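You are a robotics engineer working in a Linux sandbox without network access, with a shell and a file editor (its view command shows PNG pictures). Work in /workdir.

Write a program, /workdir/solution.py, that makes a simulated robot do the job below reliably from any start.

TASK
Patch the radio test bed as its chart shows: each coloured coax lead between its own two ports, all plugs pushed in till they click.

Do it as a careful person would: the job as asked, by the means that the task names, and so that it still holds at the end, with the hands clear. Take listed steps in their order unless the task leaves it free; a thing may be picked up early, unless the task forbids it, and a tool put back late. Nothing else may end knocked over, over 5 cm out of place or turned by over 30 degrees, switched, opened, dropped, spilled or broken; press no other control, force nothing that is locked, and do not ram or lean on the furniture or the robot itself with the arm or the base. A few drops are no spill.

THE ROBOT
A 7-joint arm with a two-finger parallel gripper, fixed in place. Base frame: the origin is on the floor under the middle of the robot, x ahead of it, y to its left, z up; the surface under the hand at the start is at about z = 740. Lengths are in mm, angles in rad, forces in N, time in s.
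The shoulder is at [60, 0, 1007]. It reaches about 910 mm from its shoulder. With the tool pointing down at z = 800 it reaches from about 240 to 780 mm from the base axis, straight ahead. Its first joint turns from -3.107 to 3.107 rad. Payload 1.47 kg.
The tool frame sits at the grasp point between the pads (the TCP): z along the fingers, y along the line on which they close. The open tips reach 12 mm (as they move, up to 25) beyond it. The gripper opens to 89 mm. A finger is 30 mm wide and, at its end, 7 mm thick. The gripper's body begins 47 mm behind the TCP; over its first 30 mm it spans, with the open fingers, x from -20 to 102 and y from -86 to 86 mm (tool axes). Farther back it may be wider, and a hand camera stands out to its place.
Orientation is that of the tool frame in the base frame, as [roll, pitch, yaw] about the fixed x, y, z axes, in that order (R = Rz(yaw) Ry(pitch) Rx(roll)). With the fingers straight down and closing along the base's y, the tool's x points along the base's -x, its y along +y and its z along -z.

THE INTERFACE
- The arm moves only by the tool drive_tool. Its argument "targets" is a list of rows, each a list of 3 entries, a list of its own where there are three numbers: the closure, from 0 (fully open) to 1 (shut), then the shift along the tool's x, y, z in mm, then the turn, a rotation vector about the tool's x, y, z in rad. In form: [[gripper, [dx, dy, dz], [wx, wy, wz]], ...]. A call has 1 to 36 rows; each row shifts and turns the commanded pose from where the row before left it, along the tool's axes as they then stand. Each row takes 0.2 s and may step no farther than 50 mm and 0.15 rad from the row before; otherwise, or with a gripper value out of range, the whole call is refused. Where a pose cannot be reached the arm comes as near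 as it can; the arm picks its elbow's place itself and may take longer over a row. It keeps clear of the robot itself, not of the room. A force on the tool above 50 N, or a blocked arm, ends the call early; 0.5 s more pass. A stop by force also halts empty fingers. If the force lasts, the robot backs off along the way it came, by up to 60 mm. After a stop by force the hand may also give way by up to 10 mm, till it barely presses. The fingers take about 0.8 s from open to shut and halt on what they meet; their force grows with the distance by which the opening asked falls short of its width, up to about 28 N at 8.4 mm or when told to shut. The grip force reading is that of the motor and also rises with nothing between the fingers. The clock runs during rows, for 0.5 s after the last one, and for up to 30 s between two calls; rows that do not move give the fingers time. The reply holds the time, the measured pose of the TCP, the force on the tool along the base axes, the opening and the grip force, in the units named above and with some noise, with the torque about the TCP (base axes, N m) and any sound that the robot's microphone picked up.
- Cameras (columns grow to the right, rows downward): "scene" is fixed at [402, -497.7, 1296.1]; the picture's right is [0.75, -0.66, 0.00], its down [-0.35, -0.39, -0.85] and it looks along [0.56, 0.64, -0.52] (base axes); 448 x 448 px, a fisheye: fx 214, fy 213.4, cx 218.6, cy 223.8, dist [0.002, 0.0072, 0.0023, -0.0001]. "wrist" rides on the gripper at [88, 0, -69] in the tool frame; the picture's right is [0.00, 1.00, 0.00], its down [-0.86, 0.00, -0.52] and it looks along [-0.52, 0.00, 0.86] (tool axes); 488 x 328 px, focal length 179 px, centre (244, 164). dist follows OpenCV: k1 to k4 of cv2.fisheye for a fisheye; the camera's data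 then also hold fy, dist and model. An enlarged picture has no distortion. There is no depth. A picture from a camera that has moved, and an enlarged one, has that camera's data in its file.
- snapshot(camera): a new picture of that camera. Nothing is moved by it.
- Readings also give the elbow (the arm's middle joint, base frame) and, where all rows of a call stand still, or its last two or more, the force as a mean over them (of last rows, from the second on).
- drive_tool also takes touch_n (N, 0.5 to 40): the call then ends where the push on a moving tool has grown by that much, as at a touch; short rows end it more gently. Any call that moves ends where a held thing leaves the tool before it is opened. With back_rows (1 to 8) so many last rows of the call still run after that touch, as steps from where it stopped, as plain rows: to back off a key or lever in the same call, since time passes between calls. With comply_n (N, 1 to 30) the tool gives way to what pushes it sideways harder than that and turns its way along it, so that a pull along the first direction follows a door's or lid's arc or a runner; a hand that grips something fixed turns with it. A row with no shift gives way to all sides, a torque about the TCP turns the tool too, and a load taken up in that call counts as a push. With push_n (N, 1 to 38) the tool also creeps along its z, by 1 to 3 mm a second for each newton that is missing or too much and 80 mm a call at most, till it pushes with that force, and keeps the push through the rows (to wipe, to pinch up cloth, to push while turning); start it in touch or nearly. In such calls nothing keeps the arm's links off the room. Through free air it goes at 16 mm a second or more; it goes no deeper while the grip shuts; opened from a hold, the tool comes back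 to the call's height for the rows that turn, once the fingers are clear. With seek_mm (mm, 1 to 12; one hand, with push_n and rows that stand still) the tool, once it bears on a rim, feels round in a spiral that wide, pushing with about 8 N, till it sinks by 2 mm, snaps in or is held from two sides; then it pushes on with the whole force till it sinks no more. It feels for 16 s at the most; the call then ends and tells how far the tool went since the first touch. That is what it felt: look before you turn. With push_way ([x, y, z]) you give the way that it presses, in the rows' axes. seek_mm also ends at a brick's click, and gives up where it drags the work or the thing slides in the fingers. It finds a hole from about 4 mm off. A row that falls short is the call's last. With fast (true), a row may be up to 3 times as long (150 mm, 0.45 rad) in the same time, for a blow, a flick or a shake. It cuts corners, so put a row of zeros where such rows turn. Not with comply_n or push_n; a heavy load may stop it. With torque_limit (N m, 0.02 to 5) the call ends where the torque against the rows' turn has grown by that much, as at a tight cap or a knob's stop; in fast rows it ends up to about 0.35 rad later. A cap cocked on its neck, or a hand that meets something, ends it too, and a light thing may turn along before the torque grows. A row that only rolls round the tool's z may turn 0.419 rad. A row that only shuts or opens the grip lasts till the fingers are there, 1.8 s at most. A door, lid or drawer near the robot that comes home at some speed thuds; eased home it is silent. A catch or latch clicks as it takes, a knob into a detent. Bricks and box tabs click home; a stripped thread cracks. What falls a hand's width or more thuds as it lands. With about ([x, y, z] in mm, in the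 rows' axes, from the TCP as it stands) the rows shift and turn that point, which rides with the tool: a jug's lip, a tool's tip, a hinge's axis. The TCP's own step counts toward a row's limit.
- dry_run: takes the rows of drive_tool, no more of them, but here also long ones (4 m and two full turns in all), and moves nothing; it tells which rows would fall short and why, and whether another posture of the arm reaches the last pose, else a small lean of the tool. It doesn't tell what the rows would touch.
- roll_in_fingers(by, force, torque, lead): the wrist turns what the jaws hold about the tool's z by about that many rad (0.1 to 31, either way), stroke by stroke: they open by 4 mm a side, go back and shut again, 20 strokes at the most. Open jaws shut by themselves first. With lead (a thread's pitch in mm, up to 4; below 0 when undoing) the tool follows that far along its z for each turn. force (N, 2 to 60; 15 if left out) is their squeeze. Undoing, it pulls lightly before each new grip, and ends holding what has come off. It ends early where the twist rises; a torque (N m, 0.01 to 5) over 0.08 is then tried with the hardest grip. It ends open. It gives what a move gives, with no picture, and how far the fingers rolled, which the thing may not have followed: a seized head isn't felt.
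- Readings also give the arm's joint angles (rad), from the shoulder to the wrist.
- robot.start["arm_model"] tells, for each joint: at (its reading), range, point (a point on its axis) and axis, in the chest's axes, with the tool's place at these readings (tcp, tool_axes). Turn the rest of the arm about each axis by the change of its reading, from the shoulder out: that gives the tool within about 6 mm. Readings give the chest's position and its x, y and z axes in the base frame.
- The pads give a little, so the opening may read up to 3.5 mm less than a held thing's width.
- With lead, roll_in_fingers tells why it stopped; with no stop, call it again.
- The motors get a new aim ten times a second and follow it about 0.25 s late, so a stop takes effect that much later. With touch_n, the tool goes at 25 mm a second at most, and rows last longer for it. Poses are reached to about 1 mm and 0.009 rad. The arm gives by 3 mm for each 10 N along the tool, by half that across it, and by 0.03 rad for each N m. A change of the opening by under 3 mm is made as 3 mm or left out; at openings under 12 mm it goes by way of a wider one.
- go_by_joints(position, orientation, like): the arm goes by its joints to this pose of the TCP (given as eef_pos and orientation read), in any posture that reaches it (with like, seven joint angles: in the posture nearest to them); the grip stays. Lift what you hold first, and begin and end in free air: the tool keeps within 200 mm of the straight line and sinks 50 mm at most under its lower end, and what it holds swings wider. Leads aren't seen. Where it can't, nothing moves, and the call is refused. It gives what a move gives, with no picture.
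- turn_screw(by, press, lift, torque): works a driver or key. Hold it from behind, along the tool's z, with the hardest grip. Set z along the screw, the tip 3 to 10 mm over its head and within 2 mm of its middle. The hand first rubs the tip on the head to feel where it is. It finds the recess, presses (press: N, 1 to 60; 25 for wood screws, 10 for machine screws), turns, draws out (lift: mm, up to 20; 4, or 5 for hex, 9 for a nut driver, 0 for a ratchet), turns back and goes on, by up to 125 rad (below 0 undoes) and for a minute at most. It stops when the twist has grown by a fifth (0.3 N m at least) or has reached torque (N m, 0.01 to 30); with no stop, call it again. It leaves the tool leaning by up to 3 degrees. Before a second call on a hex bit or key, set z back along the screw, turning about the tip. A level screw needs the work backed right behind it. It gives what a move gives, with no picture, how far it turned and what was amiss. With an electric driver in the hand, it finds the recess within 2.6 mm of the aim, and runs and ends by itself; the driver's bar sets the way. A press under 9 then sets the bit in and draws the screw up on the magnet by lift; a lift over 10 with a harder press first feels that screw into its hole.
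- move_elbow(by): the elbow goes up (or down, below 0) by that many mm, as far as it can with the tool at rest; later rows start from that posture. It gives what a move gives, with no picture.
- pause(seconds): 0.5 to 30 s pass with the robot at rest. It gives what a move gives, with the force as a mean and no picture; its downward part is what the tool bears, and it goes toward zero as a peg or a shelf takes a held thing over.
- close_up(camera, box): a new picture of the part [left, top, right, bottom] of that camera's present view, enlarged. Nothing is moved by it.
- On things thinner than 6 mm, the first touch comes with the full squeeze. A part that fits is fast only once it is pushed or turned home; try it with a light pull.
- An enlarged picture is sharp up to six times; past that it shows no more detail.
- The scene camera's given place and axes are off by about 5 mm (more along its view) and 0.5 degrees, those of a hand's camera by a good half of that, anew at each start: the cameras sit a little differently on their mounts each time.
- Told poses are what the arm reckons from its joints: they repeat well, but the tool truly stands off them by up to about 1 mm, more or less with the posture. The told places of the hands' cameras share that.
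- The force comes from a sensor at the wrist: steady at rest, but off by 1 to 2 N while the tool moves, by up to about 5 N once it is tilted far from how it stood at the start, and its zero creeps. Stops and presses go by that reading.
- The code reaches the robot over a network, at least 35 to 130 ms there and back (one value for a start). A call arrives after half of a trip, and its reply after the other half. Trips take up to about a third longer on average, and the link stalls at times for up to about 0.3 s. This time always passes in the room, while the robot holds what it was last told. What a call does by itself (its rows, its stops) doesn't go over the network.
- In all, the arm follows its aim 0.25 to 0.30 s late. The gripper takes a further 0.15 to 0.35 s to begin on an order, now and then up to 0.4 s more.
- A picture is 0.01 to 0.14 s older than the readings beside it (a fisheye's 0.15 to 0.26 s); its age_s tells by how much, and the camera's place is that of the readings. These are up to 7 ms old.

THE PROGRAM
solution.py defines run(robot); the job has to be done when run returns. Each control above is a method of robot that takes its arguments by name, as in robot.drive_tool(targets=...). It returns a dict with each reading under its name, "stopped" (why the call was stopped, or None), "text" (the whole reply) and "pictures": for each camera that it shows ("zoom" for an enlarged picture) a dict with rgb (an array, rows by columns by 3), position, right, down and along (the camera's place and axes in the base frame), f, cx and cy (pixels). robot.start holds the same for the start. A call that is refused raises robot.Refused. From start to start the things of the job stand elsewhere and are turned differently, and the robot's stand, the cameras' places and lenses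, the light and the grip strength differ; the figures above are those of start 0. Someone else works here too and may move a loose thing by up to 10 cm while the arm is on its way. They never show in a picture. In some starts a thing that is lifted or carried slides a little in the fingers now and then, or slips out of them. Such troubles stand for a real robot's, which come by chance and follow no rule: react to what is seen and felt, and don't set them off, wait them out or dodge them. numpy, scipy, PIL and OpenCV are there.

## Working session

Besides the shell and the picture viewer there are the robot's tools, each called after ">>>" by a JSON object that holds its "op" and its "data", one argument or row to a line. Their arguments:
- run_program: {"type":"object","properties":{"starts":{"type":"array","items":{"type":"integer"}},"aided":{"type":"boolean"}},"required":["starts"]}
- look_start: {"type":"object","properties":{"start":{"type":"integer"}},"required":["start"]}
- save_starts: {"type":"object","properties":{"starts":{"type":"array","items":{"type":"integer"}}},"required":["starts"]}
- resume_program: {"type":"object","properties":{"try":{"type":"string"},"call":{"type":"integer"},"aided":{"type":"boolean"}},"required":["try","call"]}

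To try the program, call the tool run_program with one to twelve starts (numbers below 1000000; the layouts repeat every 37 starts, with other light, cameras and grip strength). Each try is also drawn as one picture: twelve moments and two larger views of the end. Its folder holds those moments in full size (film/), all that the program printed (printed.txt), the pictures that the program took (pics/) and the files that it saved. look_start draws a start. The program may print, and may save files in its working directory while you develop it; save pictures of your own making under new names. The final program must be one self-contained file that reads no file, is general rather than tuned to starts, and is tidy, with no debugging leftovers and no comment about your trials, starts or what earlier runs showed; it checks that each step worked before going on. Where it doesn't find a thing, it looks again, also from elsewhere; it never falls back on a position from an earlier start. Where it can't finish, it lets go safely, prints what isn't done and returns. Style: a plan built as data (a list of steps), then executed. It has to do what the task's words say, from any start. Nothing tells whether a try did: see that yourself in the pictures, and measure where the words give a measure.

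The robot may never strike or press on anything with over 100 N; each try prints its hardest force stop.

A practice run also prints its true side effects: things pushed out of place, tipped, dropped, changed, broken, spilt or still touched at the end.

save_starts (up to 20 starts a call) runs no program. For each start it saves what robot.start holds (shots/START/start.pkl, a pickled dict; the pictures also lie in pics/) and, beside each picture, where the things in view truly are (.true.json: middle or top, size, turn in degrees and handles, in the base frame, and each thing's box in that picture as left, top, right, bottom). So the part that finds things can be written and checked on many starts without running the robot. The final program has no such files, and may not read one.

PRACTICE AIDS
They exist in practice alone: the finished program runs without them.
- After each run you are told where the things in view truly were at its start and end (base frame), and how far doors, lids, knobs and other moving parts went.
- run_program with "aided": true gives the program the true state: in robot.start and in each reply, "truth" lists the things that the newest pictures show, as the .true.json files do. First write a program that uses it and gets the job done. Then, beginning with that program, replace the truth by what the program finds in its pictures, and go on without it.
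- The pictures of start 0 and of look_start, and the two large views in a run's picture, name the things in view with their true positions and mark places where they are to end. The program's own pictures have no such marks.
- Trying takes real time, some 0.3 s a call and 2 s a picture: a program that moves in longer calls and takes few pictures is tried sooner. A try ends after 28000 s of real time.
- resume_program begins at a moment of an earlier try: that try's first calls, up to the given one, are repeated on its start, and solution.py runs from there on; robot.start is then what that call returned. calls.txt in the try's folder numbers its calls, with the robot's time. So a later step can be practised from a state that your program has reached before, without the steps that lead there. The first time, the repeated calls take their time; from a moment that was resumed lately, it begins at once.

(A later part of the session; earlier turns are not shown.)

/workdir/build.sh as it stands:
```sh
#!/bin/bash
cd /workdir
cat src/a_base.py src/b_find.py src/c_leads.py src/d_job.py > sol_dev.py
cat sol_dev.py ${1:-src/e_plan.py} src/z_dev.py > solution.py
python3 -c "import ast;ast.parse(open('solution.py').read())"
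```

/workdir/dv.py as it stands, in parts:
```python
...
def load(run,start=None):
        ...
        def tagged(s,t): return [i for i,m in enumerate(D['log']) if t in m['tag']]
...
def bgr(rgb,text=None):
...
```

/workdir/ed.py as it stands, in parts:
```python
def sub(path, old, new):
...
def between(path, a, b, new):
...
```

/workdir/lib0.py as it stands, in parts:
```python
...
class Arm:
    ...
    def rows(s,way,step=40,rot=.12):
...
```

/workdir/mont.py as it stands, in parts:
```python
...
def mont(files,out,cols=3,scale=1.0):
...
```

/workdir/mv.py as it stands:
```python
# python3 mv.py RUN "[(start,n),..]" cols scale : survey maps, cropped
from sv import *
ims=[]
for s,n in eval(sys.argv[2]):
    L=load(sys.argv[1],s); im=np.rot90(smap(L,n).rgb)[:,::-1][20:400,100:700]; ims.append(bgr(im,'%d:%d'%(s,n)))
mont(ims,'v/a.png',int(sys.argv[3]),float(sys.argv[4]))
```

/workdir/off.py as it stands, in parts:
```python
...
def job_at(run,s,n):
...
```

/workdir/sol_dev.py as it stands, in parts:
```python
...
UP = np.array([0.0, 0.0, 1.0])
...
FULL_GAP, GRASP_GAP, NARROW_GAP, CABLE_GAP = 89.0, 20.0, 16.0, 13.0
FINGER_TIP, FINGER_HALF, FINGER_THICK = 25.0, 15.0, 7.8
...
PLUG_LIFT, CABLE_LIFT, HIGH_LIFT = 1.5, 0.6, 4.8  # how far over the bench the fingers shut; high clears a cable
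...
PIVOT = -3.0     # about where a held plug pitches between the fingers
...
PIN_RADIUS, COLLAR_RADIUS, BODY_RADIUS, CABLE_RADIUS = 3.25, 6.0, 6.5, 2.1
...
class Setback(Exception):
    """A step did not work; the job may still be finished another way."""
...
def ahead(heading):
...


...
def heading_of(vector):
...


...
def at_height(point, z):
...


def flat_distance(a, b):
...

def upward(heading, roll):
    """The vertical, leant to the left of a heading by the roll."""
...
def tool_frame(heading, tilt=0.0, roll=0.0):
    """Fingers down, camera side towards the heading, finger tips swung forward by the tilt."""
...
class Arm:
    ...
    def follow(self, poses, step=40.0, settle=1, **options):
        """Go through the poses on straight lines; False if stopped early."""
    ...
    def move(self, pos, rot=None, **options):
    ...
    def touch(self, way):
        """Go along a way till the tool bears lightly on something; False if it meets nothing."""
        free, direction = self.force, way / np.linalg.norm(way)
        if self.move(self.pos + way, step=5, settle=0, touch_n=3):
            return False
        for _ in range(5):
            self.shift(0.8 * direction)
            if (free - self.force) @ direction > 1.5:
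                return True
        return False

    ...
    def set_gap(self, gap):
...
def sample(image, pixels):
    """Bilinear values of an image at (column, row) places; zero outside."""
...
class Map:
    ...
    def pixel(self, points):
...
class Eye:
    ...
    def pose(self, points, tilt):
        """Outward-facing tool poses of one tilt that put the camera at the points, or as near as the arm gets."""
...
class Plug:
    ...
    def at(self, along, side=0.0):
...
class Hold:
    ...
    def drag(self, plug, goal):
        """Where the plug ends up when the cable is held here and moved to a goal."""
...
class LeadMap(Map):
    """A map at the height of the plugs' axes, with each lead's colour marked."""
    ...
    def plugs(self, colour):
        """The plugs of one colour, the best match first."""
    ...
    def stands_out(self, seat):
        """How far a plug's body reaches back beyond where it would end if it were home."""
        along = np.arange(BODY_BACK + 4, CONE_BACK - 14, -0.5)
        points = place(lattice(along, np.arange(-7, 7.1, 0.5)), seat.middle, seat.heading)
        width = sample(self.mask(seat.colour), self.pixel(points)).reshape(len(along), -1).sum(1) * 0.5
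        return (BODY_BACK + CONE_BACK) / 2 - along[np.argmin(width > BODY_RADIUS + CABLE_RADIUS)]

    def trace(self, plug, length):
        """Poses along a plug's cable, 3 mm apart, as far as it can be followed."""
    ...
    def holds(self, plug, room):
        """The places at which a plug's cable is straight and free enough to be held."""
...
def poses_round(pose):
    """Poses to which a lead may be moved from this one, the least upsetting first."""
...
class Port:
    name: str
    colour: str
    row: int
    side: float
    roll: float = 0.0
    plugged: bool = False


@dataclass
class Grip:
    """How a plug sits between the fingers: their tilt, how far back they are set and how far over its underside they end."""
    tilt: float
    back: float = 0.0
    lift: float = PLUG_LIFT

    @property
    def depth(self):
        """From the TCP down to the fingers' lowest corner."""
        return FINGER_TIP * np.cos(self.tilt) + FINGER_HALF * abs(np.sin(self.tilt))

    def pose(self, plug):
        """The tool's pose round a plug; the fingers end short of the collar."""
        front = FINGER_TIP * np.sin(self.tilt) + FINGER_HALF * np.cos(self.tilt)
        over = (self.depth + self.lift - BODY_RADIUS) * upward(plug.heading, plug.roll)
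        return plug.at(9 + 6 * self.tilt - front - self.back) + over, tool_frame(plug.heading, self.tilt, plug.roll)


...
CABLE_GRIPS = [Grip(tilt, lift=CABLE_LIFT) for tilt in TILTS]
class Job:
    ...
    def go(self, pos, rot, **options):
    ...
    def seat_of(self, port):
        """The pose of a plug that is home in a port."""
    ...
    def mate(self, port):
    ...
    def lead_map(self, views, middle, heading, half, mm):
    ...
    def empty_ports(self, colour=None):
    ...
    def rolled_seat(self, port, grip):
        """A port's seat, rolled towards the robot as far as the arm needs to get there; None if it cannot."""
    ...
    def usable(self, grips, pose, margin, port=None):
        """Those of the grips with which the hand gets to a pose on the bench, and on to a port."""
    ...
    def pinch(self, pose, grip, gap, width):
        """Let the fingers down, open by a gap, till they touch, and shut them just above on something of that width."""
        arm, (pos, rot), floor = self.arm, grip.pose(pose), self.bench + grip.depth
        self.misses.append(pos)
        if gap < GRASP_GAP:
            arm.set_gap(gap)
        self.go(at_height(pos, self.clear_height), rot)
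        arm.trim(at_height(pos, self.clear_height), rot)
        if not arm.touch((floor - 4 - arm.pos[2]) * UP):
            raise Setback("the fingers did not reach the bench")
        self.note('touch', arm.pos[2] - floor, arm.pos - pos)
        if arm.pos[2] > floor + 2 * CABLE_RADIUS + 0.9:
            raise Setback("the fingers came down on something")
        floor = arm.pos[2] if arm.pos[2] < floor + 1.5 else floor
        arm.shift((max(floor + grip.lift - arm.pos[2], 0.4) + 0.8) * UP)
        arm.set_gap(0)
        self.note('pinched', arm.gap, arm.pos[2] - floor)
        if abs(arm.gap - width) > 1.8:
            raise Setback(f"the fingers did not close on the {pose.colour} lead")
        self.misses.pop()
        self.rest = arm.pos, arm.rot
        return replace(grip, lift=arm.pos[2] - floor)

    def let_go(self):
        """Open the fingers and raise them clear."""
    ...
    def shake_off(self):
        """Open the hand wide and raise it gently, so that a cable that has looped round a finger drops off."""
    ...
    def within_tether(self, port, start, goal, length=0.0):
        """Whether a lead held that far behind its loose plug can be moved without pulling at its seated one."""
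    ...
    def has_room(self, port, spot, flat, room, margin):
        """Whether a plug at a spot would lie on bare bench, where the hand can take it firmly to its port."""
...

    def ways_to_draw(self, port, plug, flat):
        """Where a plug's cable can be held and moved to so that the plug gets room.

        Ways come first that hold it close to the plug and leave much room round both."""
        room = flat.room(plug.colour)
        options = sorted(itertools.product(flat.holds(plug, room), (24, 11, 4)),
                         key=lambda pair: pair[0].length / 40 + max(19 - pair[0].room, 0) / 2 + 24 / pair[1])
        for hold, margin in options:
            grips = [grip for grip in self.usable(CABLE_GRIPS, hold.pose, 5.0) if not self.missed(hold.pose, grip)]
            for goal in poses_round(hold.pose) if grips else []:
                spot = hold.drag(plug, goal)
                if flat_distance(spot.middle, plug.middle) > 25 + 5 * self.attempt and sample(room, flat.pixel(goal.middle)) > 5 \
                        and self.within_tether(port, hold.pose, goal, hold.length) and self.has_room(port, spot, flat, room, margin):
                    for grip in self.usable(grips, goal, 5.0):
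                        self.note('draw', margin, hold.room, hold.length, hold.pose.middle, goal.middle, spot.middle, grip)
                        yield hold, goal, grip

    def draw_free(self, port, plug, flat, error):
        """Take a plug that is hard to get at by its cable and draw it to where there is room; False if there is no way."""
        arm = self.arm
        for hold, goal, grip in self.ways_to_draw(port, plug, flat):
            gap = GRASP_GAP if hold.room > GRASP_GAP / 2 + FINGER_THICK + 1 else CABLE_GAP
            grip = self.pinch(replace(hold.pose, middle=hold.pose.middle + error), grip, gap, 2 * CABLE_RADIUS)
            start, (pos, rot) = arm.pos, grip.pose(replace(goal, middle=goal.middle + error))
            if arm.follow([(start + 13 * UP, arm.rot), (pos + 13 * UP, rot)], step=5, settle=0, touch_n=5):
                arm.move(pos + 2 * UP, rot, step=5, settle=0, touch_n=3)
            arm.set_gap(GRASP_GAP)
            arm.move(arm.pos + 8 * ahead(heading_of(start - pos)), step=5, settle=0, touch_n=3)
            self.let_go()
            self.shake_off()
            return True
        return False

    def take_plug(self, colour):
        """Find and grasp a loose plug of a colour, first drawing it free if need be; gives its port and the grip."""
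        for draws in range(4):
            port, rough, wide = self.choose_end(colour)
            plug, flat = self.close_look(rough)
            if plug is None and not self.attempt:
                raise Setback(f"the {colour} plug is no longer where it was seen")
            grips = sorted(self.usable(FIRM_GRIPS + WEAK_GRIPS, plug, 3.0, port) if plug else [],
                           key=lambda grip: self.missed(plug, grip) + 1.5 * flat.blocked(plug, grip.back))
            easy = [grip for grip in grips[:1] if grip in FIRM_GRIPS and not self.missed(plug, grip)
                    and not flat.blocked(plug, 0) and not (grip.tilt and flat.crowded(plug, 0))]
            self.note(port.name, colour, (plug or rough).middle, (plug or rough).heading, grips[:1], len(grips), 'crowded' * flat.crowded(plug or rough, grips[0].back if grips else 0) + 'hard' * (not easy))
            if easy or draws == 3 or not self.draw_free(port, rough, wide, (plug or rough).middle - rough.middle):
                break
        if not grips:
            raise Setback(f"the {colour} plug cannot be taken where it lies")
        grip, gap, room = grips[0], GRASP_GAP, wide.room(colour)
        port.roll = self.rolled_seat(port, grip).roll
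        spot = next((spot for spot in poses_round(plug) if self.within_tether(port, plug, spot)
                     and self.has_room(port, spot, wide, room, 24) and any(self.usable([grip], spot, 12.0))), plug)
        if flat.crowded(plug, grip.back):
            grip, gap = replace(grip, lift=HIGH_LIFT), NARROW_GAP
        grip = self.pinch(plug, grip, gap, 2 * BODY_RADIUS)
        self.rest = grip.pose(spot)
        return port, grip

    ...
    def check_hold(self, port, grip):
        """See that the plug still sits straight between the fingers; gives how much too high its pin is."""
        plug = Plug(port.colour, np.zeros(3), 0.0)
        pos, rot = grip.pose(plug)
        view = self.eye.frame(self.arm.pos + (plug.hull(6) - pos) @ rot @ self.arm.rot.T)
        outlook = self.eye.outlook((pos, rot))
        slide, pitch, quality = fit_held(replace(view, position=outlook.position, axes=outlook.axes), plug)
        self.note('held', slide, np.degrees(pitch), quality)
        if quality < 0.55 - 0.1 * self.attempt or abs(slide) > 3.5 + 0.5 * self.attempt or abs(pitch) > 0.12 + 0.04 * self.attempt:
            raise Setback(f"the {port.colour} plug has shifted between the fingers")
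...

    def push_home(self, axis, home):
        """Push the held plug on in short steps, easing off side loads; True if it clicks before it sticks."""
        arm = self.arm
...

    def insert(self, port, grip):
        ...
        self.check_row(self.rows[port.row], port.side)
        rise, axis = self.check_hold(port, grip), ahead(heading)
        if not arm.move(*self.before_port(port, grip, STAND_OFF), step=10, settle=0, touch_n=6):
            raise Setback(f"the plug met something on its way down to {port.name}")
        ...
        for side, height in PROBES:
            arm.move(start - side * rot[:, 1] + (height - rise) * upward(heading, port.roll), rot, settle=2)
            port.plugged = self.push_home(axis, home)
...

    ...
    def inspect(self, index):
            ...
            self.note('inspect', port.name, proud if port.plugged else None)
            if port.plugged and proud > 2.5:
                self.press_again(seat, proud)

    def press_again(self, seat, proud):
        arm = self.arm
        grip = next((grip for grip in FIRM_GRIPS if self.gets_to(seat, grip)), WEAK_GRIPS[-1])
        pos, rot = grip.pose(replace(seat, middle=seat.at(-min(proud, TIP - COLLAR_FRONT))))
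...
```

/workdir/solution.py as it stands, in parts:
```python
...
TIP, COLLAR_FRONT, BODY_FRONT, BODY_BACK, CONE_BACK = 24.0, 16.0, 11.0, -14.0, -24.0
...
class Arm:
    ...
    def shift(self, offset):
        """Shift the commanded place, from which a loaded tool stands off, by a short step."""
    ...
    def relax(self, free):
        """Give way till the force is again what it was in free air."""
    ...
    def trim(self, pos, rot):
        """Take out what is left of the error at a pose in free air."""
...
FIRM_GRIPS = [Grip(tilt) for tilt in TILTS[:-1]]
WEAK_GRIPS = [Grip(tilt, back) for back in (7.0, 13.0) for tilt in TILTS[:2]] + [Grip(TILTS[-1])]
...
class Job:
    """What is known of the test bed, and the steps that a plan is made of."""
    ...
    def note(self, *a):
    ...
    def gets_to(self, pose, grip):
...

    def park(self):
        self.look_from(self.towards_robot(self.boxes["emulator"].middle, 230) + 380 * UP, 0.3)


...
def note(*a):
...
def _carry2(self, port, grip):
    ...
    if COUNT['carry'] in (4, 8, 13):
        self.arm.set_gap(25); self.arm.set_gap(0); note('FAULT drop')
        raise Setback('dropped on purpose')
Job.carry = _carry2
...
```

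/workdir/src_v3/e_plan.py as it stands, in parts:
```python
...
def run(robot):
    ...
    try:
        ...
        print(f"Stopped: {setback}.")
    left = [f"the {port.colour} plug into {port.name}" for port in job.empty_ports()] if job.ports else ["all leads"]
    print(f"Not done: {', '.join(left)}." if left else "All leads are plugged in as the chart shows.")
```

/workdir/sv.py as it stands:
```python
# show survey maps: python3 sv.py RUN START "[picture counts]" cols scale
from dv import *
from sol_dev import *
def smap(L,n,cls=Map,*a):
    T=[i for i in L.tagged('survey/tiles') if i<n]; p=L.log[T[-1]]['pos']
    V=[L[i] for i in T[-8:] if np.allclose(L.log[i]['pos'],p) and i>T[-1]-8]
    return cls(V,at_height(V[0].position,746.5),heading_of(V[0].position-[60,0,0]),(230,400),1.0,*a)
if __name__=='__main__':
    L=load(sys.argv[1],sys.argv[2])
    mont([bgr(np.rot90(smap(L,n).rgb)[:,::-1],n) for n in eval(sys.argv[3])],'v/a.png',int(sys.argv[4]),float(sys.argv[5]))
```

```bash
cd /workdir && for s in 0 8 11 15 19 21; do echo == $s; sed -n '/inspect/,$p' runs/023_start$s/notes.txt | grep push | cut -c1-100 | tail -4; done; echo; awk '$2>="t804]" && $2<="t946]"' runs/023_start6/notes.txt | cut -c1-110 | head -70
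```

```text
== 0
[252 t934] push 6.960 5.083 -2.748 2.450 
[252 t935] push 7.522 8.648 -2.713 2.520 
[252 t936] push 8.944 10.308 -2.204 2.900 
[252 t938] push 11.364 10.326 -2.038 1.450 snap
== 8
[263 t1049] push 7.601 6.558 2.483 2.910 
[263 t1050] push 9.008 9.193 2.270 2.410 
[263 t1052] push 10.607 9.969 1.556 2.140 
[263 t1053] push 13.107 9.775 0.342 0.510 snap
== 11
[275 t1127] push 8.426 7.521 1.952 3.270 
[275 t1128] push 8.825 10.022 2.171 2.830 
[275 t1130] push 10.728 11.320 1.933 1.890 
[275 t1131] push 12.431 11.260 0.827 0.490 snap
== 15
[240 t947] push 6.067 6.515 -0.425 3.330 
[240 t948] push 6.491 10.073 -0.839 3.830 
[240 t949] push 7.903 10.958 -0.256 2.740 
[240 t950] push 11.090 10.986 -0.228 2.690 snap
== 19
[210 t822] push 6.981 7.003 2.908 2.210 
[210 t823] push 7.680 9.730 2.029 2.550 
[210 t824] push 9.384 11.135 1.953 2.470 
[210 t825] push 11.642 11.167 1.351 1.290 snap
== 21
[301 t1098] push 8.354 7.630 1.448 2.220 
[301 t1099] push 9.050 10.749 1.816 3.590 
[301 t1100] push 10.377 14.490 2.323 3.740 
[301 t1101] push 12.851 14.259 1.761 2.590 snap

[40 t82] pinched 12.700 1.200
[40 t86] lifted [0.1, 0.6, -0.7]
[200 t804] FAULT half -4.515 [-2.54, -8.55, 3.87] 
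[200 t808] depth -4.671 [0.47, 0.53, -0.54]
[207 t818] IN 1 yellow [403.39, 503.39, 746.8] 0.990 [Grip(tilt=0.0, back=0.0, lift=1.5)] 8 
[207 t827] touch 0.100 [0.3, -0.37, -1.4]
[207 t830] pinched 12.700 1.200
[207 t834] lifted [0.5, 0.9, -0.9]
[207 t836] carried [0.61, 0.66, -0.89] 12.700
[208 t836] lettering 0.993 [-0.1, -0.6]
[209 t836] held -1.670 -9.076 0.621
[209 t841] push 3.315 0.280 0.391 -1.900 
[209 t842] push 4.519 3.002 0.480 -1.650 
[209 t844] push 5.010 9.891 -1.044 2.850 
[209 t845] push 5.152 15.123 -1.480 3.960 
[209 t848] depth -6.272 [0.12, 0.84, -1.04]
[209 t852] push 2.628 -0.100 -0.024 0.070 
[209 t854] push 4.506 3.570 -0.559 2.260 
[209 t855] push 4.930 8.780 -1.503 4.920 
[209 t856] push 5.145 12.090 -1.405 4.450 
[209 t857] push 5.582 16.816 -1.599 4.720 
[209 t858] push 5.723 20.331 -1.667 4.930 
[209 t860] push 6.288 26.249 -2.289 5.650 
[209 t861] push 6.282 28.032 -1.825 4.140 
[209 t862] push 6.423 29.248 -1.243 3.590 
[209 t863] push 6.571 30.800 -0.733 3.070 
[209 t866] depth -5.290 [0.53, 0.97, -2.76]
[209 t869] push 2.236 -0.204 -0.132 0.070 
[209 t871] push 4.150 2.976 -1.331 -0.020 
[209 t872] push 4.856 5.826 -2.006 0.730 
[209 t873] push 5.139 10.265 -1.988 2.330 
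[209 t874] push 5.421 16.167 -2.638 4.500 
[209 t875] depth -5.928 [-0.05, -0.52, -1.38]
[209 t879] push 2.833 -0.130 0.098 0.150 
[209 t880] push 4.041 0.825 2.107 -2.060 
[209 t882] push 4.956 5.418 0.844 0.780 
[209 t883] push 5.232 11.329 -0.543 3.570 
[209 t884] push 5.588 16.299 -0.988 4.200 
[209 t885] depth -5.842 [-0.81, -0.29, -1.14]
[209 t889] push 2.201 0.166 -0.092 0.080 
[209 t890] push 4.217 2.754 -1.859 0.970 
[209 t892] push 4.917 7.472 -2.088 3.130 
[209 t893] push 5.200 11.702 -1.692 3.980 
[209 t894] push 5.415 16.171 -1.633 4.550 
[209 t898] depth -6.076 [0.47, 0.32, -1.14]
[209 t901] push 3.344 0.074 0.082 0.190 
[209 t903] push 4.452 2.011 1.728 1.250 
[209 t904] push 5.017 7.206 1.556 3.410 
[209 t905] push 5.360 12.233 0.499 4.270 
[209 t906] push 5.643 16.060 -0.651 4.570 
[209 t907] push 5.993 22.224 -1.455 5.620 
[209 t909] push 6.356 27.134 -1.806 6.030 
[209 t910] push 6.571 27.611 -0.964 4.140 
[209 t911] push 6.712 28.586 -1.171 3.630 
[209 t912] push 6.853 30.475 -0.719 3.170 
[209 t915] depth -5.418 [0.11, 1.07, -2.86]
[209 t918] push 2.179 0.063 -0.024 0.060 
[209 t920] push 3.039 3.629 -0.207 1.150 
[209 t921] push 5.152 3.757 0.113 -0.940 
[209 t922] push 5.360 8.235 -0.877 0.750 
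[209 t923] push 5.576 14.284 -1.569 3.130 
[209 t926] depth -5.848 [-0.41, -0.26, -1.43]
[209 t930] push 2.824 0.063 -0.010 0.030 
[209 t931] push 3.800 6.312 -0.966 2.730 
[209 t932] push 3.941 10.344 -0.887 3.390 
[209 t933] push 4.224 16.009 -1.456 4.990 
[209 t936] depth -7.833 [0.59, 0.29, -0.8]
[209 t939] push 2.426 -0.088 0.082 0.020 
[209 t941] push 3.187 5.138 -1.104 1.210 
[209 t942] push 3.328 9.545 -0.710 2.310 
```

```bash
cd /workdir && python3 - <<'E'
from sv import *
ims=[]
for s,idx in [(6,[206,208,226,228]),(21,[252,254]),(16,[224,226,267,269,287])]:
    L=load(23,s)
    ims+=[bgr(L[i].rgb,f'{s}:{i} '+L.log[i]['tag'].split('/')[2]) for i in idx]
L=load(23,22); i=L.tagged('inspect/frame')[1]; ims.append(bgr(L[i].rgb,f'22:{i}'))
mont(ims,'v/b.png',4,0.75)
E
python3 mv.py 23 "[(16,267),(16,287),(6,206),(16,224)]" 2 1.0; grep -h held runs/023_start16/notes.txt runs/023_start6/notes.txt | cut -c1-60 | paste - - -
```

```text
[74 t160] held -0.800 1.639 0.965	[83 t208] held -1.730 -1.215 0.794	[92 t260] held -0.800 2.338 0.965
[119 t365] held -1.130 0.619 0.976	[128 t416] held -1.270 0.298 0.974	[137 t464] held -0.730 1.318 0.967
[164 t571] held -0.870 0.997 0.971	[173 t613] held -0.670 5.455 0.526	[182 t684] held -0.530 0.561 0.971
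[191 t737] held 0.000 0.699 0.977	[218 t849] held -1.140 -0.183 0.939	[227 t897] held -1.000 -0.103 0.608
[247 t1081] held -1.930 -2.395 0.702	[270 t1145] held -6.730 -3.896 0.567	[42 t95] held -0.670 2.613 0.959
[51 t136] held -0.530 -0.596 0.977	[60 t181] held -0.800 3.438 0.955	[94 t311] held 0.000 0.561 0.813
[103 t358] held -0.530 2.555 0.981	[112 t402] held 0.660 2.911 0.946	[139 t498] held -1.730 -1.455 0.959
[155 t584] held 0.330 2.257 0.981	[164 t633] held -0.270 2.315 0.984	[173 t684] held -0.130 1.123 0.974
[200 t791] held -0.270 0.733 0.949	[209 t836] held -1.670 -9.076 0.621	[229 t1003] held -1.400 -9.534 0.872
[249 t1185] held 0.870 1.742 0.949		
```

View /workdir/v/b.png

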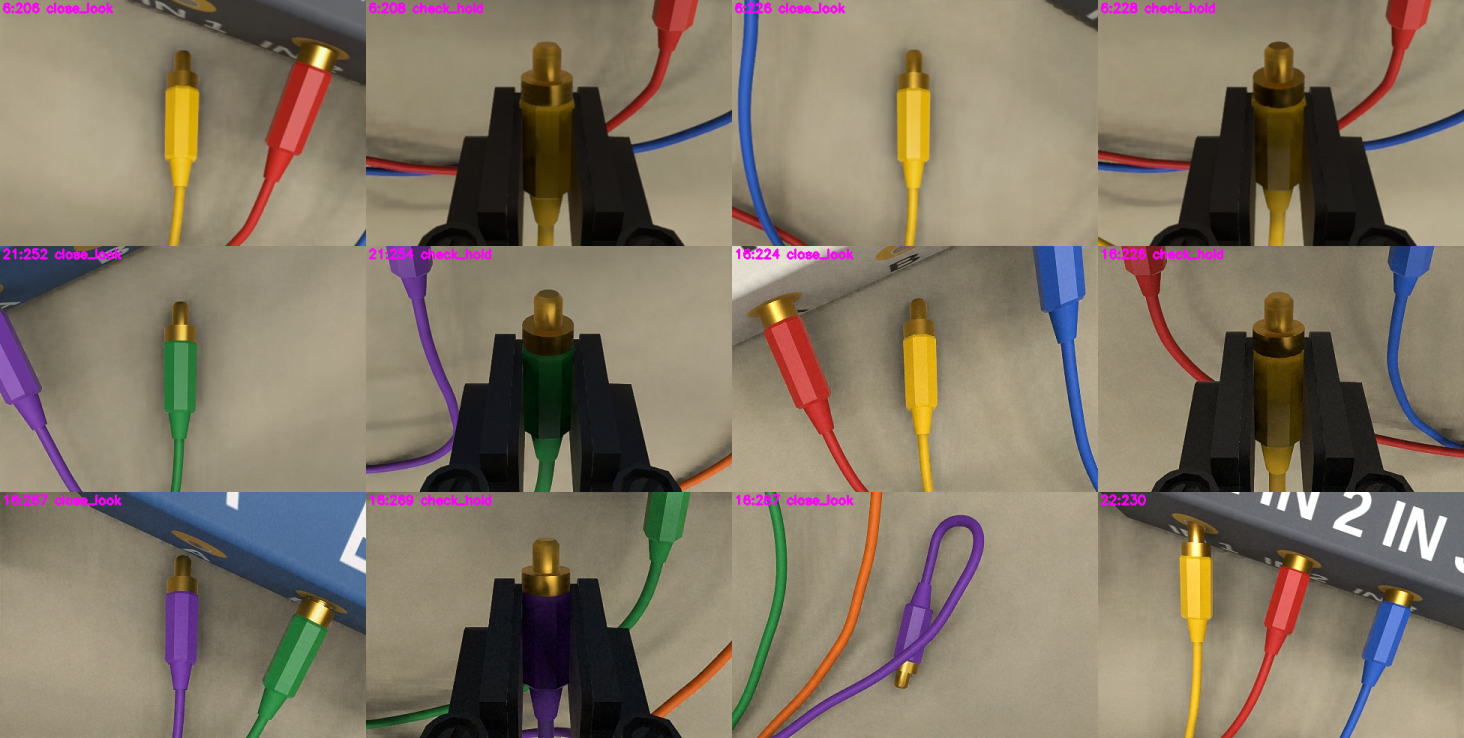

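View /workdir/v/a.png

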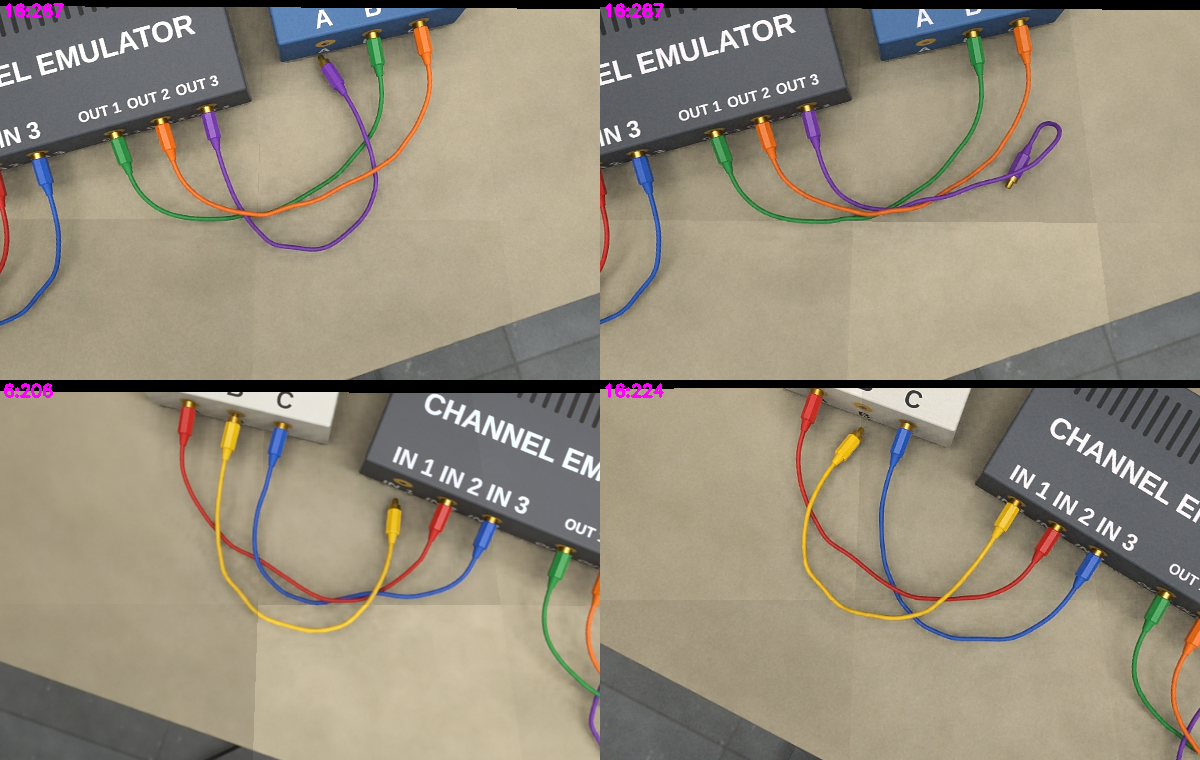

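```bash
cd /workdir && python3 - <<'E'
from ed import *
# gentler touch
sub(A,'''        if self.move(self.pos + way, step=5, settle=0, touch_n=3):
            return False
        for _ in range(5):''','''        if self.move(self.pos + way, step=2, settle=0, touch_n=3):
            return False
        for _ in range(5):''')
sub(D,'''        if not arm.touch((floor - 4 - arm.pos[2]) * UP):''','''        arm.move(at_height(pos, floor + 9), rot, step=5, settle=1, touch_n=3)
        if not arm.touch((floor - 4 - arm.pos[2]) * UP):''')
# pitch levelling
sub(D,'''    """How a plug sits between the fingers: their tilt, how far back they are set and how far over its underside they end."""
    tilt: float
    back: float = 0.0
    lift: float = PLUG_LIFT
''','''    """How a plug sits between the fingers."""
    tilt: float              # the lean of the fingers as they took it
    back: float = 0.0        # how far back on it they are set
    lift: float = PLUG_LIFT  # how far over its underside they end
    pitch: float = 0.0       # how far its pin has swung up since
''')
sub(D,'''        over = (self.depth + self.lift - BODY_RADIUS) * upward(plug.heading, plug.roll)
        return plug.at(9 + 6 * self.tilt - front - self.back) + over, tool_frame(plug.heading, self.tilt, plug.roll)
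''','''        along, up = 9 + 6 * self.tilt - front - self.back - PIVOT, self.depth + self.lift - BODY_RADIUS
        cos, sin = np.cos(self.pitch), np.sin(self.pitch)
        pos = plug.at(PIVOT + cos * along + sin * up) + (cos * up - sin * along) * upward(plug.heading, plug.roll)
        return pos, tool_frame(plug.heading, self.tilt - self.pitch, plug.roll)
''')
sub(D,'''        """See that the plug still sits straight between the fingers; gives how much too high its pin is."""''',
'''        """See that the plug still sits well between the fingers; gives the grip as it now is."""''')
between(D,'''        if quality < 0.55 - 0.1 * self.attempt''','''    def push_home''','''        grip, leeway = replace(grip, pitch=pitch - np.clip(pitch, -0.02, 0.04)), min(self.attempt, 3)
        seat = self.rolled_seat(port, grip)
        if seat is None or quality < 0.55 - 0.1 * leeway or abs(slide) > 3.5 + 0.5 * leeway or not -0.22 < pitch < 0.13 + 0.03 * leeway:
            raise Setback(f"the {port.colour} plug has shifted between the fingers")
        port.roll = seat.roll
        return grip

''')
sub(D,'''        rise, axis = self.check_hold(port, grip), ahead(heading)
''','''        grip, axis = self.check_hold(port, grip), ahead(heading)
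''')
sub(D,"(height - rise) * upward(heading, port.roll)","(height - 0.2) * upward(heading, port.roll)")
# inspection
sub(C,"np.arange(-7, 7.1, 0.5)), seat.middle","np.arange(-16, 16.1, 0.5)), seat.middle")
sub(D,'''    plugged: bool = False
''','''    plugged: bool = False
    proud: bool = False
''')
sub(D,'''            if port.plugged and proud > 2.5:
                self.press_again(seat, proud)

    def press_again(self, seat, proud):
        arm = self.arm
''','''            port.proud = port.plugged and proud > 1.7 and not self.press_again(seat, proud)

    def press_again(self, seat, proud):
        """Take a plug that stands out of its port and push it on; True if it clicks."""
        arm, clicked = self.arm, False
''')
sub(D,'''        self.go(at_height(pos, self.clear_height), rot)
        if arm.move(pos, rot, step=10, settle=2, touch_n=4):
            arm.set_gap(0)
            if abs(arm.gap - 2 * BODY_RADIUS) < 1.8:
                self.push_home(ahead(seat.heading), grip.pose(seat)[0])
        self.let_go()
''','''        self.go(at_height(pos, self.clear_height), rot)
        arm.set_gap(1.6 * GRASP_GAP)
        if arm.move(pos, rot, step=10, settle=2, touch_n=4):
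            arm.set_gap(0)
            clicked = abs(arm.gap - 2 * BODY_RADIUS) < 1.8 and self.push_home(ahead(seat.heading), grip.pose(seat)[0])
        self.let_go()
        return clicked
''')
sub(E,'''    left = [f"the {port.colour} plug into {port.name}" for port in job.empty_ports()] if job.ports else ["all leads"]
''','''    left = [f"the {port.colour} plug into {port.name}" for port in job.ports if port.proud or not port.plugged]
    left = left if job.ports else ["all leads"]
''')
E
cat ed.py; ./build.sh; cat > t31.py <<'E'
from off import *
import time
J,V,L=job_at(23,16,287)
for p in J.ports: p.plugged = p.name!='receiver A'
port=[p for p in J.ports if not p.plugged][0]
flat=J.lead_map(V,at_height(V[0].position,J.bench),0.0,(460,460),1.0)
plug=flat.plugs('purple')[0]; print(plug)
wide=J.lead_map(V,plug.middle,0.0,(380,380),1.0)
room=wide.room('purple')
print(len(wide.trace(plug,270)))
for h in wide.holds(plug,room): print(h.pose.middle.round(),round(h.pose.heading,2),h.length,round(h.room), len(list(J.usable(CABLE_GRIPS,h.pose,5.))))
print(J.seat_of(J.mate(port)))
J.attempt=1
t=time.time(); print(next(J.ways_to_draw(port,plug,wide),None), time.time()-t)
E
python3 t31.py
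```

```text
def sub(path, old, new):
    s=open(path).read()
    assert s.count(old)==1, (path, old, s.count(old))
    open(path,'w').write(s.replace(old,new))
def between(path, a, b, new):
    s=open(path).read(); i=s.index(a); j=s.index(b,i) if b else len(s)
    open(path,'w').write(s[:i]+new+s[j:])
A,B,C,D,E='src/a_base.py','src/b_find.py','src/c_leads.py','src/d_job.py','src/e_plan.py'
Plug(colour='purple', middle=array([541.81062828, 104.85129497, 746.6       ]), heading=-3.1411853071795868, roll=0.0)
90
[573.  85. 747.] -0.24 84.0 26 4
[564.  88. 747.] -0.38 93.0 17 4
Plug(colour='purple', middle=array([488.64532266, 302.89773244, 780.1       ]), heading=np.float64(0.7233952767807876), roll=np.float64(0.0))
None 0.08674383163452148
```

```bash
cd /workdir && cat >> t31.py <<'E'
h=next(wide.holds(plug,room))
for goal in poses_round(h.pose):
    spot=h.drag(plug,goal)
    if flat_distance(spot.middle,plug.middle)>20 and abs(goal.heading-h.pose.heading)<.1:
        print(goal.middle.round(), spot.middle.round(), round(spot.heading,2), sample(room,wide.pixel(goal.middle)).round(), J.within_tether(port,h.pose,goal,h.length), sample(room, wide.pixel([spot.at(along) for along in range(-35, 26, 10)])).min().round(), J.has_room(port,spot,wide,room,4))
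E
python3 t31.py
```

```text
Plug(colour='purple', middle=array([541.81062828, 104.85129497, 746.6       ]), heading=-3.1411853071795868, roll=0.0)
90
[573.  85. 747.] -0.24 84.0 26 4
[564.  88. 747.] -0.38 93.0 17 4
Plug(colour='purple', middle=array([488.64532266, 302.89773244, 780.1       ]), heading=np.float64(0.7233952767807876), roll=np.float64(0.0))
None 0.08851766586303711
[621.  28. 747.] [561.  86. 747.] 2.37 95.0 False 11.0 True
[643.  58. 747.] [567.  93. 747.] 2.7 61.0 False 12.0 True
[648.  78. 747.] [566.  99. 747.] 2.9 41.0 False 10.0 True
[543. -10. 747.] [542.  74. 747.] 1.58 79.0 False 11.0 True
[448.  52. 747.] [521.  93. 747.] 0.51 57.0 False 3.0 False
[592. -13. 747.] [559.  65. 747.] 1.98 112.0 False 23.0 True
[635. 164. 747.] [564. 119. 747.] -2.58 -6.0 True 0.0 False
[413. 124. 747.] [496. 112. 747.] -0.15 71.0 True 0.0 False
[531. 208. 747.] [540. 125. 747.] -1.46 38.0 True 1.0 False
[479.  -4. 747.] [521.  69. 747.] 1.05 39.0 False 11.0 True
[637.   8. 747.] [578.  68. 747.] 2.35 100.0 False 32.0 True
[665. 125. 747.] [582. 111. 747.] -2.98 1.0 False 12.0 False
[534. -38. 747.] [538.  46. 747.] 1.51 53.0 False 32.0 True
[595. 214. 747.] [558. 138. 747.] -2.02 5.0 True 1.0 False
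[414.  43. 747.] [489.  79. 747.] 0.45 27.0 False 16.0 True
[451. 197. 747.] [510. 137. 747.] -0.79 0.0 True 0.0 False
[673.  76. 747.] [591.  94. 747.] 2.92 40.0 False 27.0 False
[666.  48. 747.] [590.  83. 747.] 2.72 58.0 False 33.0 True
[654. 188. 747.] [586. 138. 747.] -2.5 -14.0 True -3.0 False
[598. -42. 747.] [568.  36. 747.] 1.93 96.0 False 50.0 True
[519. 241. 747.] [533. 159. 747.] -1.41 28.0 True 0.0 False
[454. -28. 747.] [500.  42. 747.] 0.99 4.0 False 41.0 True
[656. -15. 747.] [598.  46. 747.] 2.33 93.0 False 62.0 True
[693. 137. 747.] [610. 119. 747.] -2.93 -14.0 False -8.0 False
[523. -72. 747.] [532.  12. 747.] 1.46 22.0 False 60.0 True
[601. 248. 747.] [569. 170. 747.] -1.96 -14.0 True 0.0 False
[703.  73. 747.] [620.  89. 747.] 2.95 15.0 False 32.0 False
[694.  37. 747.] [617.  71. 747.] 2.72 38.0 False 45.0 True
[604. -77. 747.] [577.   3. 747.] 1.9 76.0 False 82.0 True
[675. 215. 747.] [610. 162. 747.] -2.45 -14.0 True -13.0 False
[725. 150. 747.] [643. 130. 747.] -2.9 -14.0 False -12.0 False
[678. -42. 747.] [621.  20. 747.] 2.32 77.0 False 88.0 True
[737.  70. 747.] [655.  84. 747.] 2.96 -14.0 False 24.0 False
[726.  24. 747.] [649.  58. 747.] 2.73 15.0 False 46.0 True
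```

```bash
cd /workdir && python3 - <<'E'
from ed import *
between(D,"    def ways_to_draw","        for hold, margin in options:",'''    def ways_to_draw(self, port, plug, flat, must):
        """Where a plug's cable can be held and moved to so that the plug gets room, or, if it must move, at least turns.

        Ways come first that hold it close to the plug and leave much room round both."""
        room, costs = flat.room(plug.colour), {24: 1.0, 11: 2.2, 4: 6.0, **({-8: 30.0} if must else {})}
        options = sorted(itertools.product(flat.holds(plug, room), costs),
                         key=lambda pair: pair[0].length / 40 + max(19 - pair[0].room, 0) / 2 + costs[pair[1]])
''')
between(D,"    def draw_free","    def take_plug",'''    def draw_free(self, hold, goal, grip, error):
        """Take a lead by its cable and draw it to a goal; the error is that of the map on which both were chosen."""
        arm = self.arm
        gap = GRASP_GAP if hold.room > GRASP_GAP / 2 + FINGER_THICK + 1 else CABLE_GAP
        grip = self.pinch(replace(hold.pose, middle=hold.pose.middle + error), grip, gap, 2 * CABLE_RADIUS)
        start, (pos, rot) = arm.pos, grip.pose(replace(goal, middle=goal.middle + error))
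        if arm.follow([(start + 13 * UP, arm.rot), (pos + 13 * UP, rot)], step=5, settle=0, touch_n=5):
            arm.move(pos + 2 * UP, rot, step=5, settle=0, touch_n=3)
        arm.set_gap(GRASP_GAP)
        arm.move(arm.pos + 8 * ahead(heading_of(start - pos)), step=5, settle=0, touch_n=3)
        self.let_go()
        self.shake_off()

''')
sub(D,'''            if easy or draws == 3 or not self.draw_free(port, rough, wide, (plug or rough).middle - rough.middle):
                break
''','''            way = None if easy or draws == 3 else next(self.ways_to_draw(port, rough, wide, not grips), None)
            if way is None:
                break
            self.draw_free(*way, (plug or rough).middle - rough.middle)
''')
E
./build.sh; sed -i 's/J.ways_to_draw(port,plug,wide)/J.ways_to_draw(port,plug,wide,True)/' t31.py; python3 t31.py | head -6
cat > t32.py <<'E'
from off import *
import glob
# inspection values with the wider window
for run,starts in [(23,[0,6,8,11,15,16,19,21,22]),(22,[14,20,44,79,346,444,486,528,564,601,640,678])]:
  for s in starts:
    J,V,L=job_at(run,s,10**6); out=[]
    for k,i in enumerate(L.tagged('inspect/frame')[:4]):
        row=J.rows[k]; middle=row.middle-25*ahead(row.heading)
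        flat=LeadMap([L[i]],middle,row.heading,(45,70),0.5)
        out+=[flat.stands_out(J.seat_of(p)) for p in J.ports if p.row==k]
    print(run,s,*out)
E
python3 t32.py
```

```text
Plug(colour='purple', middle=array([541.81062828, 104.85129497, 746.6       ]), heading=-3.1411853071795868, roll=0.0)
90
[573.  85. 747.] -0.24 84.0 26 4
[564.  88. 747.] -0.38 93.0 17 4
Plug(colour='purple', middle=array([488.64532266, 302.89773244, 780.1       ]), heading=np.float64(0.7233952767807876), roll=np.float64(0.0))
(Hold(pose=Plug(colour='purple', middle=array([573.13225005,  85.48477852, 746.6       ]), heading=-0.23819418884276053, roll=0.0), length=84.0, room=26.31366729736328), Plug(colour='purple', middle=array([412.79091996, 124.41622935, 746.6       ]), heading=np.float64(-0.23819418884276053), roll=0.0), Grip(tilt=0.0, back=0.0, lift=0.6, pitch=0.0)) 0.0938866138458252
23 0 -1.5 4.5 -1.0 0.0 -2.0 -2.0 -1.5 -2.0 -2.0 -2.0 -1.5 -0.5
23 6 -2.5 2.5 -2.0 0.0 -3.0 -2.0 -1.5 -1.0 -1.5 -2.0 -2.5 -1.5
23 8 -2.5 -0.5 -2.0 0.0 -2.5 -1.5 -0.5 0.5 -2.0 -1.0 -2.0 4.0
23 11 -2.5 -2.5 -2.0 -0.5 -3.0 -2.5 -0.5 -1.0 -1.5 -2.0 -3.0 3.0
23 15 -2.5 -1.0 -2.0 4.5 -2.0 -1.5 -2.5 -0.5 -2.0 -2.0 -1.5 -0.5
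23 16 -1.5 -1.0 -1.0 -0.5 -3.0 -1.5 -0.5 -2.0 -2.0 4.0 -2.0 -0.5
23 19 -1.5 -0.5 -1.5 -1.0 -2.0 -1.0 -1.5 -1.0 -2.0 -1.0 -2.0 4.0
23 21 0.5 -1.5 -2.0 -0.5 -1.5 -2.5 -0.5 -1.5 -1.5 -2.0 3.0 -1.0
23 22 -2.0 0.0 -2.0 5.5 -3.0 -2.0 -2.0 -2.0 -0.5 -1.0 -2.5 -1.5
22 14 -1.5 -3.0 -2.5 -0.5 -2.0 -1.0 -1.5 -1.5 -2.5 -1.0 -3.0 -1.0
22 20 -3.0 -2.5 -1.0 -1.0 -2.0 -1.5 -2.0 -2.5 -1.5 -1.0 -2.0 -1.5
22 44 -1.0 -0.5 -2.0 -1.0 -3.0 -2.0 -2.0 -1.5 -2.5 -2.5 -3.0 -0.5
22 79 -1.0 -2.0 -2.5 0.5 -2.0 -2.0 -1.5 -1.5 -1.5 -2.0 -3.0 -1.0
22 346 -2.0 -0.5 -2.5 -1.0 -2.0 -2.5 -1.0 -2.5 -2.5 -1.5 -2.5 0.0
22 444 -1.5 -1.0 -2.5 0.0 -2.0 -0.5 -2.0 -2.0 -3.0 -2.0 -2.5 -0.5
22 486 -1.5 -2.0 -3.0 -0.5 -2.5 -1.0 -2.0 -1.0 -1.5 -2.0 -3.0 -1.5
22 528 -2.5 -2.5 -2.5 -1.5 -2.0 -1.0 -1.5 -1.0 -2.0 -2.0 -3.0 -0.5
22 564 -2.5 -1.5 -0.5 -0.5 -2.5 -2.0 -2.5 -1.0 -2.0 -2.5 -2.5 0.0
22 601 -1.0 -2.0 -1.5 -1.0 -2.5 -2.0 -0.5 -2.5 -1.5 -2.0 -3.0 -1.0
22 640 -3.0 -1.5 -2.0 -0.5 -2.5 -2.5 1.0 0.0 -1.5 -2.0 -1.0 -1.0
22 678 -2.0 -1.0 -2.0 -1.5 -4.0 -1.5 -1.5 -1.5 -1.0 -1.0 -2.0 -1.5
```

```bash
cd /workdir && python3 - <<'E'
from ed import *
between(D,"            port.proud = port.plugged","    def park",'''            if port.plugged and proud > 1.7:
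                self.press_again(port, proud)

    def press_again(self, port, proud):
        """Take a plug that stands out of its port and push it on till it clicks."""
        arm, seat = self.arm, self.seat_of(port)
        port.proud = True
        grip = next((grip for grip in FIRM_GRIPS if self.gets_to(seat, grip)), WEAK_GRIPS[-1])
        pos, rot = grip.pose(replace(seat, middle=seat.at(-min(proud, TIP - COLLAR_FRONT))))
        self.go(at_height(pos, self.clear_height), rot)
        arm.set_gap(1.6 * GRASP_GAP)
        if arm.move(pos, rot, step=10, settle=2, touch_n=4):
            arm.set_gap(0)
            port.plugged = arm.gap > BODY_RADIUS
            port.proud = port.plugged and not self.push_home(ahead(seat.heading), grip.pose(seat)[0])
        self.let_go()

''')
E
./build.sh
cat > fault.py <<'E'

# ---- faults
COUNT = {'carry': 0, 'push': 0, 'pinch': 0}
_carry = Job.carry
def _carry2(self, port, grip):
    _carry(self, port, grip)
    COUNT['carry'] += 1
    if COUNT['carry'] in (6, 10):
        self.arm.set_gap(25); self.arm.set_gap(0); note('FAULT drop')
        raise Setback('dropped on purpose')
Job.carry = _carry2
_pinch = Job.pinch
def _pinch2(self, pose, grip, gap, width):
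    if width > 10:
        COUNT['pinch'] += 1
        p = {1: -0.1, 2: 0.08, 3: -0.18, 4: -0.14, 5: 0.1}.get(COUNT['pinch'])
        if p and grip.lift == PLUG_LIFT:
            grip = replace(grip, lift=4.0)
            pos, rot = replace(grip, pitch=p).pose(pose); arm = self.arm
            self.go(at_height(pos, self.clear_height), rot); arm.trim(at_height(pos, self.clear_height), rot)
            arm.move(pos, rot, step=5, touch_n=3); arm.trim(pos, rot); arm.set_gap(0); note('FAULT pitch', np.degrees(p), arm.gap)
            self.rest = arm.pos, arm.rot
            return grip
    return _pinch(self, pose, grip, gap, width)
Job.pinch = _pinch2
_push = Job.push_home
def _push2(self, axis, home):
    COUNT['push'] += 1
    if COUNT['push'] in (12,) :
        arm = self.arm; free = arm.force
        for _ in range(8):
            arm.shift(1.3 * axis)
            if (arm.pos - home) @ axis > -6: break
        note('FAULT half', (arm.pos - home) @ axis, arm.force, arm.heard)
        arm.relax(free)
        return True
    return _push(self, axis, home)
Job.push_home = _push2
E
cat fault.py >> solution.py
```

```text
(no output)
```

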